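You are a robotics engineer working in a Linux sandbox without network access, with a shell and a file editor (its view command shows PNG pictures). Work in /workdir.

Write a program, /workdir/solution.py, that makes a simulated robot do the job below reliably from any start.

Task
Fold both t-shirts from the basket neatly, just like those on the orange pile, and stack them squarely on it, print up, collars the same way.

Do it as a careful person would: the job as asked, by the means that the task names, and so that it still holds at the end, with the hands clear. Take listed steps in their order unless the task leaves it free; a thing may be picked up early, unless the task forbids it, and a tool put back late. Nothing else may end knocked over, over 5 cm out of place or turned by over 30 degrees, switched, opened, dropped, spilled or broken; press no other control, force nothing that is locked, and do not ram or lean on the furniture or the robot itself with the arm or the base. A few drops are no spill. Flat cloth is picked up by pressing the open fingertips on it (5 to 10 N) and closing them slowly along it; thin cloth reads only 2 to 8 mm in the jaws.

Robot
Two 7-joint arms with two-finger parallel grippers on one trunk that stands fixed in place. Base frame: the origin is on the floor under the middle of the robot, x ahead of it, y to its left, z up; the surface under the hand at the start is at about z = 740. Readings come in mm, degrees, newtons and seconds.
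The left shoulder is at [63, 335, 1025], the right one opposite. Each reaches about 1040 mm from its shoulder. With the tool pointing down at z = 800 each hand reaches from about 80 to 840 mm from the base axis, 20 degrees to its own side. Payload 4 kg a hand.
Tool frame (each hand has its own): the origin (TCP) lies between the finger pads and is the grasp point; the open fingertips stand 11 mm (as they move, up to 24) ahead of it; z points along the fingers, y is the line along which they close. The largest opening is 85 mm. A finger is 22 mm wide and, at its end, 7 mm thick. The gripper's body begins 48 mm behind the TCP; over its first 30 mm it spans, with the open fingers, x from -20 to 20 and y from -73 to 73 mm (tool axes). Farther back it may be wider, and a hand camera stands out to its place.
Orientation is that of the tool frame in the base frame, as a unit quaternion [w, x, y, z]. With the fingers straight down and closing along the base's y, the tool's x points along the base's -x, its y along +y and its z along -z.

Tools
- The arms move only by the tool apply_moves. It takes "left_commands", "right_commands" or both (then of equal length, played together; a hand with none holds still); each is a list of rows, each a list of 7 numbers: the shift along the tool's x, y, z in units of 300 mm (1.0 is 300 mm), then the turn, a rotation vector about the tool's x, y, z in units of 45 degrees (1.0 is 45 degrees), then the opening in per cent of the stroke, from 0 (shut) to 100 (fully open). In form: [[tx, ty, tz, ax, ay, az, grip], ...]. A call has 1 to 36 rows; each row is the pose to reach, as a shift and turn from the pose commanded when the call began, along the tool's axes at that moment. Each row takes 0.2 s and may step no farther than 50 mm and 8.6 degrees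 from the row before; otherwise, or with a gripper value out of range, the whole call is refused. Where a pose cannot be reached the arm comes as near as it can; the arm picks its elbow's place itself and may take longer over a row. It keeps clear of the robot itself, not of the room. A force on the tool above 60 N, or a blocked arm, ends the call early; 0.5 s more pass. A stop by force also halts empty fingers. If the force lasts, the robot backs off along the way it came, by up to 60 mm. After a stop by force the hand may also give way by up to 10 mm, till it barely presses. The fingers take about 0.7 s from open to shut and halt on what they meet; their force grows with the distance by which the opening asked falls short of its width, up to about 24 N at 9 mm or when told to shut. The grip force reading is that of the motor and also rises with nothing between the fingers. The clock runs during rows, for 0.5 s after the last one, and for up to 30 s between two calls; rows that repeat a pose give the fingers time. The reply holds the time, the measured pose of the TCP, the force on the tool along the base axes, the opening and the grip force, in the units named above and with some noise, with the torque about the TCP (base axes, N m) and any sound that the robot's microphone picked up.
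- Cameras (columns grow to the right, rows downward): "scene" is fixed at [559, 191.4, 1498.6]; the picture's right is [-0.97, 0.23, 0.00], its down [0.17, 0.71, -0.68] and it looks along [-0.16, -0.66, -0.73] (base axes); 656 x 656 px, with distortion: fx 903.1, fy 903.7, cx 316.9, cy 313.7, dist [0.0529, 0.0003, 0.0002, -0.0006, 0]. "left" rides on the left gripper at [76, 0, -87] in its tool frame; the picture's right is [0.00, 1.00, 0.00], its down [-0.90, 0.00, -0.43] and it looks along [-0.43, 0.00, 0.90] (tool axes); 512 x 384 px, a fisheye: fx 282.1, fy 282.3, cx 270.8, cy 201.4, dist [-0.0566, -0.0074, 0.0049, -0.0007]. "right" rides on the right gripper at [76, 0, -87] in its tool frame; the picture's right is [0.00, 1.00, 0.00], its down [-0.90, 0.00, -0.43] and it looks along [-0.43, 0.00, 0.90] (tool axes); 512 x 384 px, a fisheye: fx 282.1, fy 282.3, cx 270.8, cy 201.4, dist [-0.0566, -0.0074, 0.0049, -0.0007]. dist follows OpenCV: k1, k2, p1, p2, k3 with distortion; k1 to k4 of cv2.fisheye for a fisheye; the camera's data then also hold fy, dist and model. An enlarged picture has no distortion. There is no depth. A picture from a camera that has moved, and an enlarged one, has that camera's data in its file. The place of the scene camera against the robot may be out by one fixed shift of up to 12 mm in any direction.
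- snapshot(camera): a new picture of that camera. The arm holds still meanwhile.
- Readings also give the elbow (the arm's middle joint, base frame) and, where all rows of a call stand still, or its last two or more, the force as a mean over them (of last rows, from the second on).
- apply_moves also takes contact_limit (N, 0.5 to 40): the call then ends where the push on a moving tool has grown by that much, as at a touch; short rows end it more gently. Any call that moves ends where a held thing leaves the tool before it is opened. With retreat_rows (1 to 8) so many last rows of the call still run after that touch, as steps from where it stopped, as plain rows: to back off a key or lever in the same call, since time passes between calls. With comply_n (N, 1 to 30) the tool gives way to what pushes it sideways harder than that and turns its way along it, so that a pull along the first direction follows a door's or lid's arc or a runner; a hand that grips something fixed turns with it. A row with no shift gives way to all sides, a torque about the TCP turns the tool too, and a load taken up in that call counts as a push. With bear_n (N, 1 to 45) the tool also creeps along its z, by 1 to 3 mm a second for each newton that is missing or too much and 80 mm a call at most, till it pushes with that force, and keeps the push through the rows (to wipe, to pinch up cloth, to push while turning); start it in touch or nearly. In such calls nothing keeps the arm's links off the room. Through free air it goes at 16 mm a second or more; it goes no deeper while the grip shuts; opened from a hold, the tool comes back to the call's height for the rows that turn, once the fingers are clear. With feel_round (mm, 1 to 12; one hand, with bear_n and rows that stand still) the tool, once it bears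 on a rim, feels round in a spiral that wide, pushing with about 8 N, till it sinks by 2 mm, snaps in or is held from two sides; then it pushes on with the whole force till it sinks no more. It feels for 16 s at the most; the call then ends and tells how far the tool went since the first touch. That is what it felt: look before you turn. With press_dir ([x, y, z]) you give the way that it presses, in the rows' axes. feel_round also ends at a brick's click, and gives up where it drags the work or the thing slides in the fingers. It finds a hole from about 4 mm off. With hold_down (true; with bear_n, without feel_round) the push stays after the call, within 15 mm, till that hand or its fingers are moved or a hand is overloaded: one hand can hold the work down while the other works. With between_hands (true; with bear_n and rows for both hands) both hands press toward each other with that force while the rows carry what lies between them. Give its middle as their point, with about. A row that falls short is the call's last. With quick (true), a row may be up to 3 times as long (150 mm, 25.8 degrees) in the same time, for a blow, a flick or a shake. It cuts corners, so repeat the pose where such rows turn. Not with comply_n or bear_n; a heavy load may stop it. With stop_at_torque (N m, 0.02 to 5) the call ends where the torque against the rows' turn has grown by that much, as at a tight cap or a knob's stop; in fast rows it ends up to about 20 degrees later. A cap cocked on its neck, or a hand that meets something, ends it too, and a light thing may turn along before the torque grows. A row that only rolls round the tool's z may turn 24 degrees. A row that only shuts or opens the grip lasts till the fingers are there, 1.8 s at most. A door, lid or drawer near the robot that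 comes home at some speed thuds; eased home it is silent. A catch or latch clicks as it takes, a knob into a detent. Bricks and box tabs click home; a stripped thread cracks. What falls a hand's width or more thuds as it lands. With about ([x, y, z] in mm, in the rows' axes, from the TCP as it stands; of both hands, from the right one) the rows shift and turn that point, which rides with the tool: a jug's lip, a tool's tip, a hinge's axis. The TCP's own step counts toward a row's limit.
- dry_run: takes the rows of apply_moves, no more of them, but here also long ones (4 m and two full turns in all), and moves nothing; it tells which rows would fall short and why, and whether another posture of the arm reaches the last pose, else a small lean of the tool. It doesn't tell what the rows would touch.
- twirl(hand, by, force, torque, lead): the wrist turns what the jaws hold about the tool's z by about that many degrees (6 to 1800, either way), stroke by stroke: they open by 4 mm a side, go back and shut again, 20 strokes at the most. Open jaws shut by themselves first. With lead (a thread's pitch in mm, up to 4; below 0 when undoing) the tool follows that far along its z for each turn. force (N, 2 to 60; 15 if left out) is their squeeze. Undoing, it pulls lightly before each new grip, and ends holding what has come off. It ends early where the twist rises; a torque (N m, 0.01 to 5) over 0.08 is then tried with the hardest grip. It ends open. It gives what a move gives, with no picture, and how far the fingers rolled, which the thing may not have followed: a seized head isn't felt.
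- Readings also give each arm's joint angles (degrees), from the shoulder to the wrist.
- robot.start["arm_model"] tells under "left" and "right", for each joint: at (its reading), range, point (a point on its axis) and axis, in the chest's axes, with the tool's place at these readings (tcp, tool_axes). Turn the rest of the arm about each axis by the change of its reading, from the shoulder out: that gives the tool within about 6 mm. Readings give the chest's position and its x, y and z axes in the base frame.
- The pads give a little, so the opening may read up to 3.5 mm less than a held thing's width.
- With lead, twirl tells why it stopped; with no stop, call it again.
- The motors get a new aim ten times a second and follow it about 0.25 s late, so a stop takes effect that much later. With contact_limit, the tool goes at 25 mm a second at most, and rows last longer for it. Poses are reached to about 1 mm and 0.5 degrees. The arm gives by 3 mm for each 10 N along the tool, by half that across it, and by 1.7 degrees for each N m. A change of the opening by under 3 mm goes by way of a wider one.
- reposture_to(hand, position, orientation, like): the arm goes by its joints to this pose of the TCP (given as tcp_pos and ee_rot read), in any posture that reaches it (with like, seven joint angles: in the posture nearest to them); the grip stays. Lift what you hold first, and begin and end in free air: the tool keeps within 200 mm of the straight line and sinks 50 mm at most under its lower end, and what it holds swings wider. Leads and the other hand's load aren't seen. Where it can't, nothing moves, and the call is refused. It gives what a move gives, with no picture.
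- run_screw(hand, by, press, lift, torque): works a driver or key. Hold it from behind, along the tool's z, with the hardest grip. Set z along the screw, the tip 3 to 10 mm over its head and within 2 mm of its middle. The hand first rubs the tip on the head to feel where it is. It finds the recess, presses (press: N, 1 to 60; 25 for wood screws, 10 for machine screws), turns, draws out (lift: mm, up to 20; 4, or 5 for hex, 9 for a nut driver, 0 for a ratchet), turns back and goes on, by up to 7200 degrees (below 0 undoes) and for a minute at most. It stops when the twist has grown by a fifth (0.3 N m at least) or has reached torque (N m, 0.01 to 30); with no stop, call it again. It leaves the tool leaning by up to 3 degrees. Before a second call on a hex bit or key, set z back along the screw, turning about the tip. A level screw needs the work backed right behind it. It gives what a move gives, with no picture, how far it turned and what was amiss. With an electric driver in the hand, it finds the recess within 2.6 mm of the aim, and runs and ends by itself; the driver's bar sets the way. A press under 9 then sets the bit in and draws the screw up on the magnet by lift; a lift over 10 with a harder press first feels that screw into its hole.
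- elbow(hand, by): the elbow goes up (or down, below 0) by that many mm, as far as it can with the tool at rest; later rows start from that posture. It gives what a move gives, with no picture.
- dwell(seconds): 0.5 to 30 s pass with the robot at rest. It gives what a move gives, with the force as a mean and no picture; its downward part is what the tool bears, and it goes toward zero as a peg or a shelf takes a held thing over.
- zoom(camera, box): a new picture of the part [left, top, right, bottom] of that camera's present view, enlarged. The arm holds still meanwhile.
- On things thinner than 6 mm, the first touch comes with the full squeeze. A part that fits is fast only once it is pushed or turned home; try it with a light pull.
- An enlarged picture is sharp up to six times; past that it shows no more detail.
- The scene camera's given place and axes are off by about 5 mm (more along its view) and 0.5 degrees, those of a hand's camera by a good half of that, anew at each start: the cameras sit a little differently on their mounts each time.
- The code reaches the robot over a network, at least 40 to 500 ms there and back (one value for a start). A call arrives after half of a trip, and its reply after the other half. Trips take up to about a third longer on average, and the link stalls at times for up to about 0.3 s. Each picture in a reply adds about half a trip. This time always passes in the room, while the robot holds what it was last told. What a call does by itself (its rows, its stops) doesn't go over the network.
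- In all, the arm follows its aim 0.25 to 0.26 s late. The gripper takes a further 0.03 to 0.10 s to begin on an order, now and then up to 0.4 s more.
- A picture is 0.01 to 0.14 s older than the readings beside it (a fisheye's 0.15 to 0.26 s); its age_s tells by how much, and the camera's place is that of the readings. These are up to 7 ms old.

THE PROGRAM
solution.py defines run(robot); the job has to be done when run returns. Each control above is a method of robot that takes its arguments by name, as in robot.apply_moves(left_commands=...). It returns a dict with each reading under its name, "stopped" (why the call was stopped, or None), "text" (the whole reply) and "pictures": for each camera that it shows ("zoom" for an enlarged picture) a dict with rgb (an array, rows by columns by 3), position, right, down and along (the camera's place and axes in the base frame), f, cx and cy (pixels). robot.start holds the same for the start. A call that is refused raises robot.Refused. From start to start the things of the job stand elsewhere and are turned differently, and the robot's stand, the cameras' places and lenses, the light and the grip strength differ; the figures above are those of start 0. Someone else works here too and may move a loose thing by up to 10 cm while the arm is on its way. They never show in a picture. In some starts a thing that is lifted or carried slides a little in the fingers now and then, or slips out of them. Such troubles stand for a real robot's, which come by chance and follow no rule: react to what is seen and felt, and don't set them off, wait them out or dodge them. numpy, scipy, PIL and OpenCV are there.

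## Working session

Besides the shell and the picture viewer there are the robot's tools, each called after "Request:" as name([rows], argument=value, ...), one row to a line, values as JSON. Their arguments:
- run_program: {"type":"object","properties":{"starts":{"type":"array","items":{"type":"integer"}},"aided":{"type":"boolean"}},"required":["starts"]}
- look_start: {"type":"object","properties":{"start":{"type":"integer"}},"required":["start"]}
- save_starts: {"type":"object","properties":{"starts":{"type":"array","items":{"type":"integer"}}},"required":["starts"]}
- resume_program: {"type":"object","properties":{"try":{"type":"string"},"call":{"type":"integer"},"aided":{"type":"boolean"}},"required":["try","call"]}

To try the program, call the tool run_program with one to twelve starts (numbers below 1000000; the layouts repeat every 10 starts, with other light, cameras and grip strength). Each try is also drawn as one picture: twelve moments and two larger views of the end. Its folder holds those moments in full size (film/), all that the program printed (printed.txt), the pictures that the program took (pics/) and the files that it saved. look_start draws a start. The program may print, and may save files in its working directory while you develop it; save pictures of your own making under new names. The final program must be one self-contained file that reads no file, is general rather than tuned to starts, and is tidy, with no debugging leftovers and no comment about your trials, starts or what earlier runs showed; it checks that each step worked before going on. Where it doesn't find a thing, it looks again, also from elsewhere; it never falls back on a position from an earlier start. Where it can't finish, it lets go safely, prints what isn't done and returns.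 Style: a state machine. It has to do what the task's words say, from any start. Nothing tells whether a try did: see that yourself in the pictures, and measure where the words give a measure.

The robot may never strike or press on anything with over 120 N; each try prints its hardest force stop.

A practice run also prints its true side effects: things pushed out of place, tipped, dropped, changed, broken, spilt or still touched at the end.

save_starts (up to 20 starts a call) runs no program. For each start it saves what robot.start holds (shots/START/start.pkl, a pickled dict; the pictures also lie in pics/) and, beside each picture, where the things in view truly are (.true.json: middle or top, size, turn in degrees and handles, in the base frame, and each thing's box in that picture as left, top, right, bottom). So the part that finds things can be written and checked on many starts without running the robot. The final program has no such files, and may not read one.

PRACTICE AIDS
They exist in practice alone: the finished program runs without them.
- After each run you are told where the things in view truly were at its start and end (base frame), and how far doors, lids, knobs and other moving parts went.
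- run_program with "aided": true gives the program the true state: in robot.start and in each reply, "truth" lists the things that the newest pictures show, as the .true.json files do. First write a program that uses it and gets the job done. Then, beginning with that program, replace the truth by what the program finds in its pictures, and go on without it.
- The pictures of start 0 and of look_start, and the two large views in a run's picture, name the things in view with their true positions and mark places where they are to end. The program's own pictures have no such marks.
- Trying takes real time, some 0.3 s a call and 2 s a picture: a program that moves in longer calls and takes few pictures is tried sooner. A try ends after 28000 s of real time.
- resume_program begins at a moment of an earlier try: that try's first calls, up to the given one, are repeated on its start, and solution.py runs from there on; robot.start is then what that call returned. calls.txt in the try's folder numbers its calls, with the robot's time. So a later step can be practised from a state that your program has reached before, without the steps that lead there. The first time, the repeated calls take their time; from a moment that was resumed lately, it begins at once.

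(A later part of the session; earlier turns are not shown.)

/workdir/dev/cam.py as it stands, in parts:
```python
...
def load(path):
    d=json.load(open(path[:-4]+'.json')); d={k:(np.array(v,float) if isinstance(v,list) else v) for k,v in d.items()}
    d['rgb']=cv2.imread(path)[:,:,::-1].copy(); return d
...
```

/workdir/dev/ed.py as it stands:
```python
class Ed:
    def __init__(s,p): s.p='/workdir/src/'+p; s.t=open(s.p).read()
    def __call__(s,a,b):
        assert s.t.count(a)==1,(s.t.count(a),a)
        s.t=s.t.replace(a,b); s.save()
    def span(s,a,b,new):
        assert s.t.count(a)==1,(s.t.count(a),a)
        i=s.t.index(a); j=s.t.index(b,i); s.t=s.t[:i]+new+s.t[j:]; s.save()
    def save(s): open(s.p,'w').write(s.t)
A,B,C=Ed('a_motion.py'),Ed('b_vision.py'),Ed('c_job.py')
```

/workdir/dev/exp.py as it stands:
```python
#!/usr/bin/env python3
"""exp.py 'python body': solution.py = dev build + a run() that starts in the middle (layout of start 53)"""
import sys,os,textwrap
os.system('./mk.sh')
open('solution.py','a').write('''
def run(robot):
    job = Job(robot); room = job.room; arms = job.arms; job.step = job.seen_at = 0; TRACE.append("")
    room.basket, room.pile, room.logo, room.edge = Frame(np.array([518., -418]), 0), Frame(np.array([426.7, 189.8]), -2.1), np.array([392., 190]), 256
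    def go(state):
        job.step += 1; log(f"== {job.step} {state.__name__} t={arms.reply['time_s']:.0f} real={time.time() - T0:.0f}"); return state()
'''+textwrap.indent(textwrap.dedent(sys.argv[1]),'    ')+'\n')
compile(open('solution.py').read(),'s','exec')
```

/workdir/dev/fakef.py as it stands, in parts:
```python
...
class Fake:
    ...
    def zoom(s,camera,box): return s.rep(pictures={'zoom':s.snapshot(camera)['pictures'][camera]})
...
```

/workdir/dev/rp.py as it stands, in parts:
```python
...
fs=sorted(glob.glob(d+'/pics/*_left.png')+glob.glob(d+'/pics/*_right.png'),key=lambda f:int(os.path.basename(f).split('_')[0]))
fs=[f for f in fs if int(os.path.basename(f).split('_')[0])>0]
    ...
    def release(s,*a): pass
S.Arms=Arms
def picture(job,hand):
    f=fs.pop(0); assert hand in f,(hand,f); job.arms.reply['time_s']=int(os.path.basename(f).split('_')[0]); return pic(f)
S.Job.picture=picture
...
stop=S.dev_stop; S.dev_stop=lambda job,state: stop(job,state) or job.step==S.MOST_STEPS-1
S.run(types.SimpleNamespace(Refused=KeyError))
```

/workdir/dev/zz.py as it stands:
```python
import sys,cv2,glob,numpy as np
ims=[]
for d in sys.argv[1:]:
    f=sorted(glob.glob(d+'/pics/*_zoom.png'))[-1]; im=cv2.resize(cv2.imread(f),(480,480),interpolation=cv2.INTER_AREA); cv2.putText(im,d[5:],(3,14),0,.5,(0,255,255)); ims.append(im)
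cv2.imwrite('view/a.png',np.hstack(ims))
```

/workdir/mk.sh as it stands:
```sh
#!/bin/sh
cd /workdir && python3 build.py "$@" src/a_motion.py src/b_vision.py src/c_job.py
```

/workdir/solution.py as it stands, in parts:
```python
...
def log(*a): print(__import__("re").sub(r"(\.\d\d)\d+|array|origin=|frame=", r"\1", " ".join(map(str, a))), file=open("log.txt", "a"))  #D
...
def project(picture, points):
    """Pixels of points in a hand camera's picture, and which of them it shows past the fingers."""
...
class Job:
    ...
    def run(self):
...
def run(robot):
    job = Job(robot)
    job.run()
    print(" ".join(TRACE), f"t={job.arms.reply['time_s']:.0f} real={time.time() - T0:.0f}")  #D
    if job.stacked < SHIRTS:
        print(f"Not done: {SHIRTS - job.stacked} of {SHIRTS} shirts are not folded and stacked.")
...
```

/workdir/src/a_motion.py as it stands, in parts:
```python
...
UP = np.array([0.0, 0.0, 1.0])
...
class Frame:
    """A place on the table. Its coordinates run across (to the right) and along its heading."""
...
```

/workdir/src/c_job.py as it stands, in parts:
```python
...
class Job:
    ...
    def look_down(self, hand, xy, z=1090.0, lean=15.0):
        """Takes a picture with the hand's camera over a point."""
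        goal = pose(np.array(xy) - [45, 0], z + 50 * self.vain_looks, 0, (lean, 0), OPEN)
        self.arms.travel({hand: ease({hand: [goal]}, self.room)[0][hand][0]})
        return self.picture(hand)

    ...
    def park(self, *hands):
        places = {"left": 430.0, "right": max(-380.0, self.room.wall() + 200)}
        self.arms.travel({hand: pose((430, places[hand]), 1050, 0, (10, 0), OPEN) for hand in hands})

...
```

```bash
cd /workdir && python3 - <<'E'
s=open('dev/rp.py').read()
s=s.replace("S.run(types.SimpleNamespace(Refused=KeyError))","S.run(types.SimpleNamespace(Refused=KeyError,zoom=lambda **k: fs.insert(0,last[0])))").replace("f=fs.pop(0);","f=last[0]=fs.pop(0);").replace("S.Arms=Arms","S.Arms=Arms; last=[0]")
open('dev/rp.py','w').write(s)
E
(OMP_NUM_THREADS=1 python3 dev/rp.py runs/034_start73 2>&1 | tail -2 | cut -c1-400) & OMP_NUM_THREADS=1 python3 dev/rp.py runs/034_start77 2>&1 | tail -2 | cut -c1-600; wait; for s in 77 73; do grep -A3 -E "fold_(first)" /tmp/rp_$s/log.txt | grep -E "pinch|first"| cut -c1-260; grep -E "one side|strip|bundle" /tmp/rp_$s/log.txt; done
python3 - <<'E'
import sys,cv2,numpy as np,json
import solution as S
def pic(f):
    d=json.load(open(f[:-4]+'.json')); d['rgb']=cv2.imread(f)[...,::-1]
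    for k in ('position','right','down','along'): d[k]=np.array(d[k],float)
    return d
def rect(f,x0,y0):
    p=pic(f); X,Y=np.meshgrid(x0+60-np.arange(460),y0+170-np.arange(310),indexing='ij')
    im=cv2.remap(np.ascontiguousarray(p['rgb'][...,::-1]),S.project(p,np.dstack([X,Y,0*X+746]))[0].astype('f4'),None,cv2.INTER_CUBIC); cv2.putText(im,f[14:25],(3,14),0,.5,(0,255,255)); return im
R='runs/034_start%d/pics/%03d_right.png'
import glob,os
def nxt(s,n): return sorted(f for f in glob.glob(f'runs/034_start{s}/pics/*_right.png') if int(os.path.basename(f)[:3])>n)[0]
a=[rect(nxt(77,n),850,110) for n in (135,156,320,340,650,670)]
ls=[int(l.split('t=')[1].split()[0]) for l in open('/tmp/rp_73/log.txt') if 'fold_first' in l or 'fold_second' in l]
b=[rect(nxt(73,n-3),900,30) for n in ls]; b+= [b[0]*0]*(6-len(b))
cv2.imwrite('view/a.png',np.vstack([np.hstack(a),np.hstack(b)]))
E
```

```text
survey fetch spreadS^ spreadH first second in_half stack check_pile fetch stretch spreadS spreadH spreadS first second in_half stack check_pile finish t=390 real=145
survey fetch spreadS^ spreadH spreadS spreadH first second in_half stack check_pile fetch stretch spreadS spreadH first second in_half stack draw_out (spreadH^) turn_asideH^ draw_out stretch draw_out stretch (spreadH^) turn_asideH^ spreadH stretch draw_out stretch draw_out spreadS^ first second in_half stack check_pile finish t=736 real=181
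== 12 fold_first_side t=139 real=25
  pinch {'left': (([532., 215., 739., 409.,   1.,  -1.]), ([515.,  38., 760., 290.,  33.,  12.])), 'right': (([832., 123., 739., 383.,  34.,  14.]), ([825.,  31., 760., 315.,  26.,  22.]))}
== 29 fold_first_side t=324 real=81
  pinch {'left': (([534., 227., 739., 409.,   1.,  -1.]), ([512.,  29., 760., 290.,  33.,  12.])), 'right': (([829., 119., 739., 383.,  33.,  13.]), ([824.,  37., 760., 315.,  26.,  22.]))}
== 64 fold_first_side t=654 real=165
  pinch {'left': (([554., 234., 739., 411.,   1.,  -1.]), ([536.,  -8., 760., 293.,  33.,  14.])), 'right': (([830., 115., 739., 381.,  33.,  12.]), ([830.,  46., 760., 323.,  21.,  24.]))}
  one side Frame(([831.4, -27.2]), angle=169.31) 0.83
  strip Frame(([617.4,  19.2]), angle=169.74) [169.5 427.4] 0.88
  bundle (Frame(([585.8,   4.3]), angle=9.64), ([174.6, 219.6]), ([526.,  -2.])) 9.03
  one side Frame(([834.7, -24.9]), angle=169.02) 0.88
  strip Frame(([621.1,  14.1]), angle=168.73) [173.4 420.7] 0.94
  bundle (Frame(([571.6,  31.6]), angle=0.06), ([210. , 208.7]), ([528.,  24.])) 38.35
  strip Frame(([570. ,  35.3]), angle=180.13) [202.3 203.3] 0.83
  one side Frame(([874.5, 114.5]), angle=191.75) 0.24
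  one side Frame(([840.1, -27.2]), angle=172.17) 0.97
  strip Frame(([627.7,   6.7]), angle=174.58) [171.2 416.2] 0.97
  bundle (Frame(([572.6,   9.6]), angle=-1.73), ([177. , 203.2]), ([542.,  13.])) 2.14
== 8 fold_first_side t=98 real=16
  pinch {'left': (([567., 154., 739., 360.,   0.,  -2.]), ([543., -13., 760., 342.,  17.,  16.])), 'right': (([874.,  64., 739., 380.,  36.,  12.]), ([870., -16., 760., 322.,  23.,  34.]))}
== 27 fold_first_side t=306 real=85
  one side Frame(([893.3, -78.9]), angle=171.28) 0.89
  strip Frame(([675.4, -41.1]), angle=170.52) [169.  426.9] 0.98
  bundle (Frame(([525.4, -49.5]), angle=-3.55), ([175.3, 209.9]), ([478., -48.])) 2.26
  one side Frame(([894.2, -84. ]), angle=171.33) 0.95
  strip Frame(([675.4, -45.4]), angle=170.07) [169.3 431.3] 0.99
  bundle (Frame(([570., -31.]), angle=-2.14), ([174.9, 206. ]), ([538., -28.])) 6.47
```

View /workdir/view/a.png

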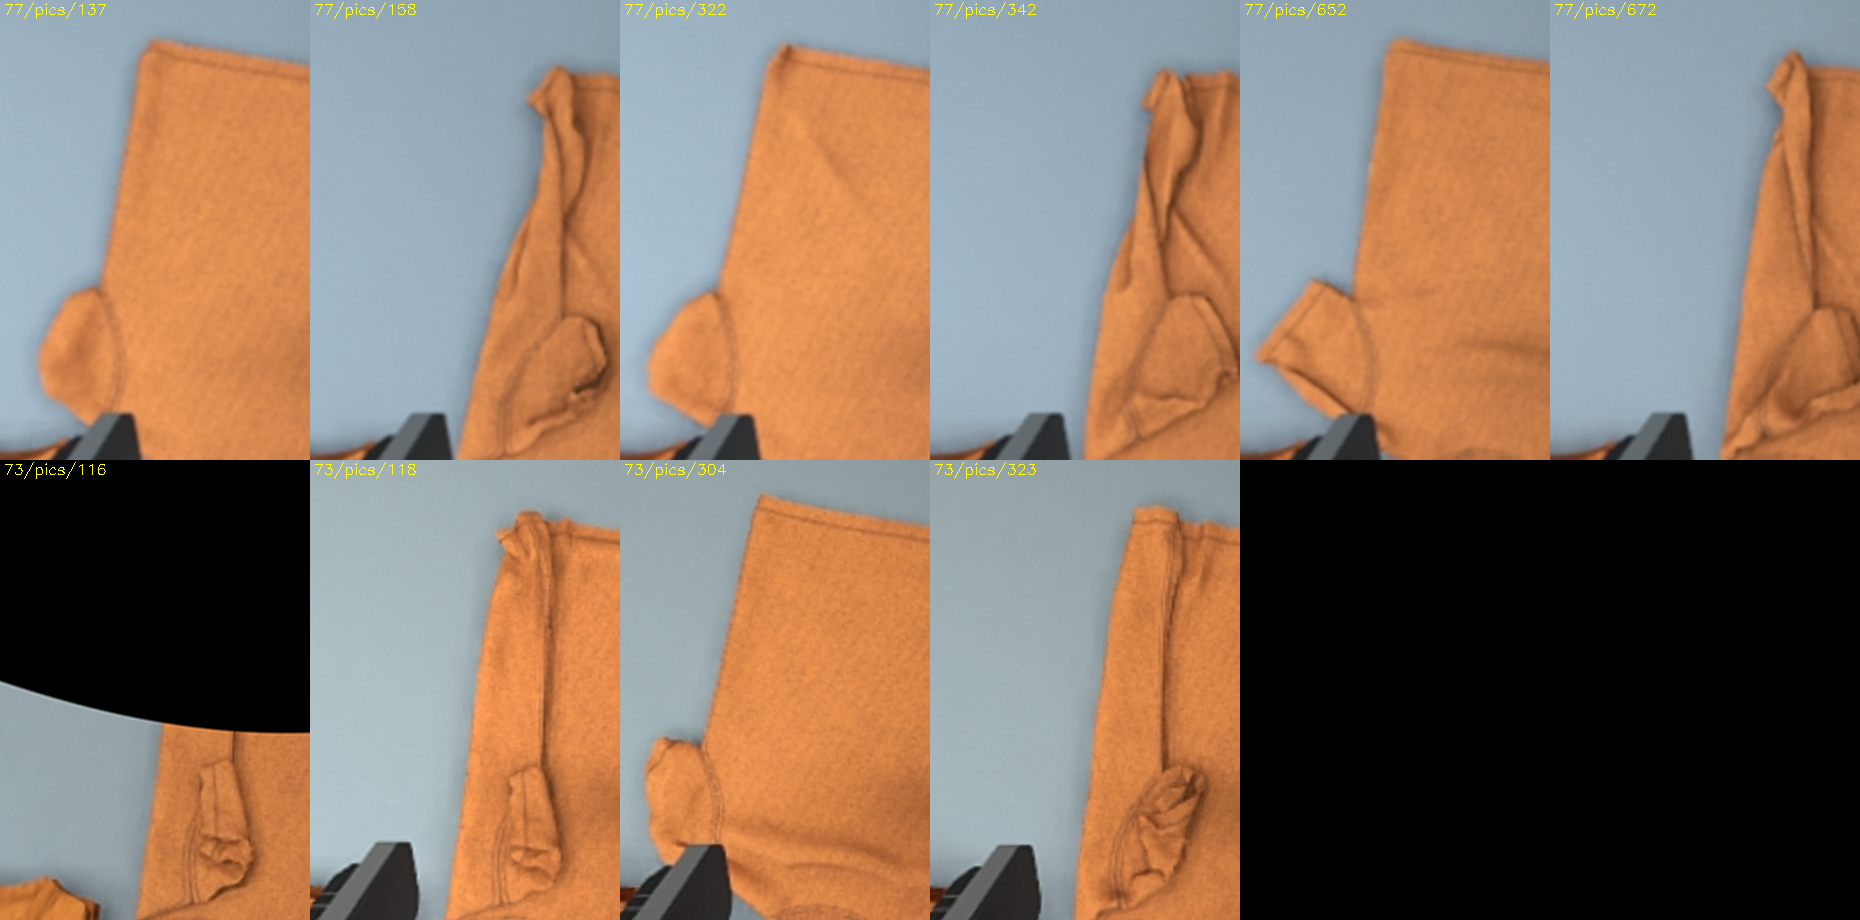

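```bash
cd /workdir; k=$(ls runs/034_start77/pics/*_left.png runs/034_start77/pics/*_right.png | sed 's/.*\///' | awk -F_ '$1>0 && $1<=139' | wc -l); grep snapshot runs/034_start77/calls.txt | sed -n "${k}p"; grep -E "basket|pile \[" /tmp/rp_77/log.txt | head -3 | cut -c1-150
PYTHONPATH=dev python3 - <<'E'
from ed import *
A("rise = UP * (max(0, -aside[2] * width - 8) if brush else 0)","rise = UP * max(0, -aside[2] * width - SINK)")
A("FINE = 4  ","SINK = 8.0                      # how far a finger may sink as it opens, so that it leaves the cloth below in place\nFINE = 4  ")
E
cat > dev/exp2.sh <<'E'
python3 dev/exp.py "
global SINK
room.basket, room.pile, room.logo, room.edge = Frame(np.array([464., -364]), 0), Frame(np.array([355., 249]), 6), np.array([322., 245]), 200
job.tails = [0] * 4
$1
state = go(go(job.inspect))
job.park('left')
job.look_down('right', (740, 40), 1020, 28); robot.zoom(camera='right', box=[130, 50, 410, 330])
"
E
sh dev/exp2.sh "pass"
```

```text
109 283.0 s snapshot
  basket 2.35 Frame(([ 460., -362.]), angle=0)
  pile [(Frame(([359.1, 247.4]), angle=5.25), ([177.1, 211.8]), ([324., 244.]))]
  basket 2.97 Frame(([ 460., -364.]), angle=0)
```

Request:
resume_program(try="034_start77", call=103, aided=true)

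```text
start 77: the program ran to its end; ended at 317 s after 22 calls; force stops 0; side effects: none; picture: runs/036_start77/film.png
truly, at the start (base frame, mm): orange t-shirt middle [576.0, -352.0, 770.0], its own corners (two of the hem, then the upper outer ends) [[559.0, -344.0, 745.0], [593.0, -403.0, 745.0], [615.0, -439.0, 749.0], [510.0, -279.0, 745.0]], the middle of its top edge [577.0, -467.0, 745.0], 24% lying open; orange t-shirt middle [337.0, -360.0, 766.0], its own corners (two of the hem, then the upper outer ends) [[389.0, -353.0, 749.0], [370.0, -362.0, 746.0], [300.0, -303.0, 745.0], [422.0, -438.0, 745.0]], the middle of its top edge [289.0, -405.0, 746.0], 23% lying open; shirt basket middle [462.0, -368.0, 765.0], turned -90.0 degrees; folded orange t-shirt middle [354.0, 250.0, 771.0], turned -84.0 degrees; folded orange t-shirt middle [366.0, 259.0, 750.0], turned -87.0 degrees
truly, at the end (base frame, mm): orange t-shirt middle [576.0, -352.0, 770.0], its own corners (two of the hem, then the upper outer ends) [[559.0, -344.0, 745.0], [593.0, -403.0, 745.0], [615.0, -439.0, 749.0], [510.0, -279.0, 745.0]], the middle of its top edge [577.0, -467.0, 745.0], 24% lying open; orange t-shirt middle [625.0, -12.0, 747.0], its own corners (two of the hem, then the upper outer ends) [[863.0, 29.0, 756.0], [812.0, -170.0, 742.0], [497.0, -124.0, 741.0], [546.0, 30.0, 766.0]], the middle of its top edge [437.0, 56.0, 742.0], 71% lying open; folded orange t-shirt middle [354.0, 250.0, 771.0], turned -84.0 degrees; folded orange t-shirt middle [366.0, 259.0, 750.0], turned -87.0 degrees
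```

```bash
cd /workdir; grep -v travel runs/035_start77/log.txt | sed -E 's/ err \[[^]]*\]//g; s/ E \[[^]]*\] d-?[0-9]*//g; s/([0-9]{2,})\.[0-9]*/\1/g; s/ +/ /g; s/\[ /[/g' | cut -c1-200; python3 dev/zz.py runs/035_start77
```

```text
grep: runs/035_start77/log.txt: No such file or directory
Traceback (most recent call last):
  File "/workdir/dev/zz.py", line 4, in <module>
    f=sorted(glob.glob(d+'/pics/*_zoom.png'))[-1]; im=cv2.resize(cv2.imread(f),(480,480),interpolation=cv2.INTER_AREA); cv2.putText(im,d[5:],(3,14),0,.5,(0,255,255)); ims.append(im)
      ~~~~~~~~~~~~~~~~~~~~~~~~~~~~~~~~~~~~~~~^^^^
IndexError: list index out of range
```

View /workdir/view/a.png

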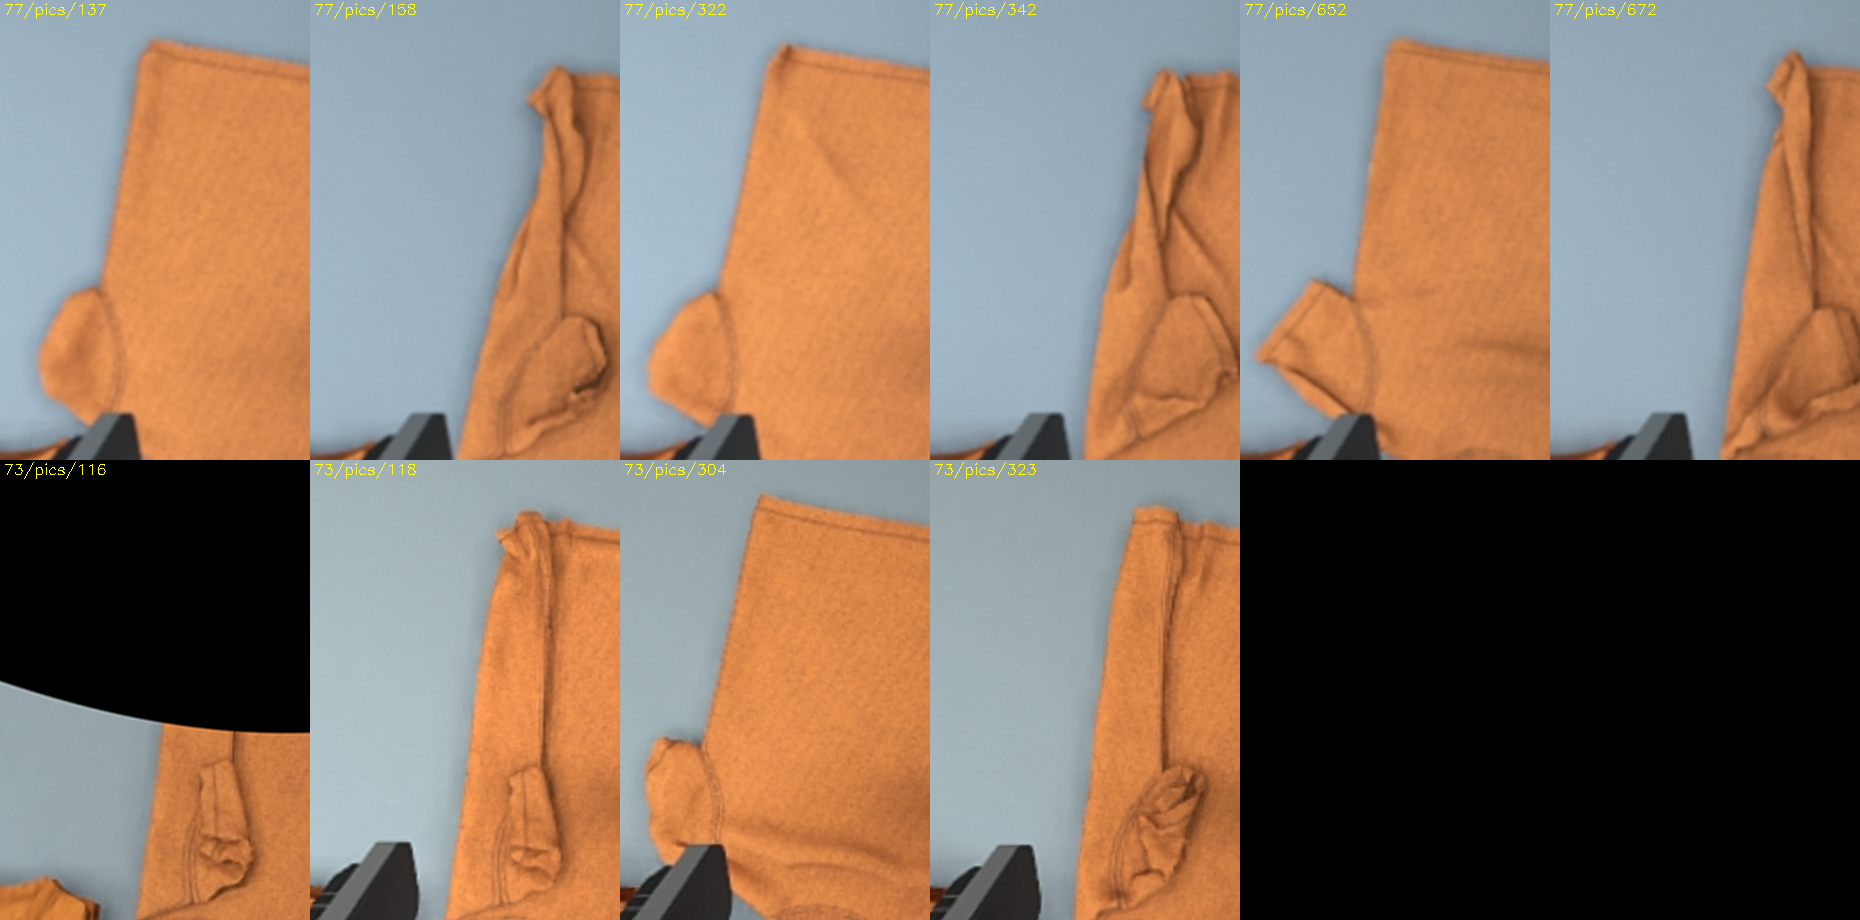

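```bash
cd /workdir && ls runs | tail -8 && cat dev/zz.py && python3 dev/zz.py runs/036_start77
```

```text
033_start101
034_start70
034_start72
034_start73
034_start75
034_start77
034_start79
036_start77
import sys,cv2,glob,numpy as np
ims=[]
for d in sys.argv[1:]:
    f=sorted(glob.glob(d+'/pics/*_zoom.png'))[-1]; im=cv2.resize(cv2.imread(f),(480,480),interpolation=cv2.INTER_AREA); cv2.putText(im,d[5:],(3,14),0,.5,(0,255,255)); ims.append(im)
cv2.imwrite('view/a.png',np.hstack(ims))
```

```bash
cd /workdir && grep -n "SINK" -B12 -A22 src/a_motion.py | sed -n 1,120p; cat dev/exp2.sh; cat dev/exp1.sh
```

```text
26-HANDS = ("left", "right")
27-SIDE = {"left": 1, "right": -1}
28-OTHER = {"left": "right", "right": "left"}
29-SHOULDER = {hand: np.array([60.0, 330.0 * SIDE[hand], 1025.0]) for hand in HANDS}
30-UPPER_ARM, FOREARM, HAND_LENGTH = 421.0, 314.4, 333.5
31-TIP = 24.0                      # from the TCP to the shut fingertips
32-OPEN = 85.0
33-TABLE = 740.0
34-REACH = 700.0                   # from a shoulder to its wrist, with the elbow still bent
35-HOVER = TABLE + 135             # above all that lies on the table
36-ELBOW_ROOM = 110.0              # from the middle of an elbow to the wall
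37-ELBOW_SWING = 190.0             # how far an elbow swings aside by itself when its wrist is straight
38:SINK = 8.0                      # how far a finger may sink as it opens, so that it leaves the cloth below in place
39-FINE = 4                        # poses checked for each row of a move
40-UP = np.array([0.0, 0.0, 1.0])
41-
42-# Balls that cover a hand: their places in the tool's axes, from the shut fingertips, their radii,
43-# and the share of the opening by which they move along y.
44-HAND_BALLS = np.array([[0, 1, -12, 12, 0.5], [0, -1, -12, 12, -0.5], [0, 15, -58, 20, 0.45], [0, -15, -58, 20, -0.45],
45-                       [0, 45, -98, 20, 0.1], [0, -45, -98, 20, -0.1], [0, 0, -100, 42, 0], [0, 0, -150, 46, 0],
46-                       [0, 0, -210, 46, 0], [0, 0, -270, 46, 0], [0, 0, -333, 52, 0],
47-                       [76, 0, -111, 34, 0], [-48, 0, -165, 34, 0]])
48-LINK_STEPS = np.linspace(0, 1, 6)[:-1]
49-ELBOW_BALL = len(HAND_BALLS) + len(LINK_STEPS)
50-BALL_RADII = np.r_[HAND_BALLS[:, 3], np.full(2 * len(LINK_STEPS), 50.0)]
51-
52-
53-class OutOfReach(Exception):
54-    """The arms cannot do a step as the shirt lies; nothing has moved."""
55-
56-
57-class Setback(Exception):
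58-    """A step did not work; the job lets go, looks again and goes on from what it sees."""
59-
60-
--
406-        if not all(self.holds(hand) for hand in hands):
407-            raise Setback("a hand has no cloth")
408-
409-    def release(self, ways, width, brush=0.0):
410-        """Opens the finger on the side `way` of each hand, so that the cloth falls flat.
411-
412-        With `brush`, the other finger then strokes its edge over, while the first is kept above the cloth.
413-        """
414-        paths = {}
415-        for hand, way in ways.items():
416-            here, axes = self.aim[hand], tool_axes(self.aim[hand])[0]
417-            aside = axes[:, 1] * np.sign(axes[:2, 1] @ way)
418:            rise = UP * max(0, -aside[2] * width - SINK)
419-            steps = [(0, 0, 0, 0), (0.2, 0, 0, 0), (0.55, 0, 0, 0), (1, 0, 0, 0), (1, 3, 0.5, 0), (1, 6, 1, 0),
420-                     (1, 20, 1, 20), (1, 20, 1, 60), (1, 20, 1, 99)]
421-            moves = np.array([np.r_[aside * width / 2 + rise, 0, 0, 0, width], np.r_[-axes[:, 2], 0, 0, 0, 0],
422-                              pose(brush * way, 0, 0), pose((0, 0), 1, 0)])
423-            paths[hand] = here + steps @ moves
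424-            paths[hand][-1][6] = OPEN
425-        self.follow({hand: path[1:] for hand, path in ease(paths, self.room, "fixed")[0].items()})
426-
python3 dev/exp.py "
global SINK
room.basket, room.pile, room.logo, room.edge = Frame(np.array([464., -364]), 0), Frame(np.array([355., 249]), 6), np.array([322., 245]), 200
job.tails = [0] * 4
$1
state = go(go(job.inspect))
job.park('left')
job.look_down('right', (740, 40), 1020, 28); robot.zoom(camera='right', box=[130, 50, 410, 330])
"
python3 dev/exp.py "
room.basket, room.pile, room.logo, room.edge = Frame(np.array([606., -420]), 0), Frame(np.array([516.5, 285.1]), 21.6), np.array([486., 274]), 345
job.stage, job.shirt = STRIP, Frame(np.array([800., 60]), 200)
$1
state = go(go(job.inspect))
job.park('right')
job.look_down('left', (575, -15), 1060); robot.zoom(camera='left', box=[170, 60, 370, 260])
"
```

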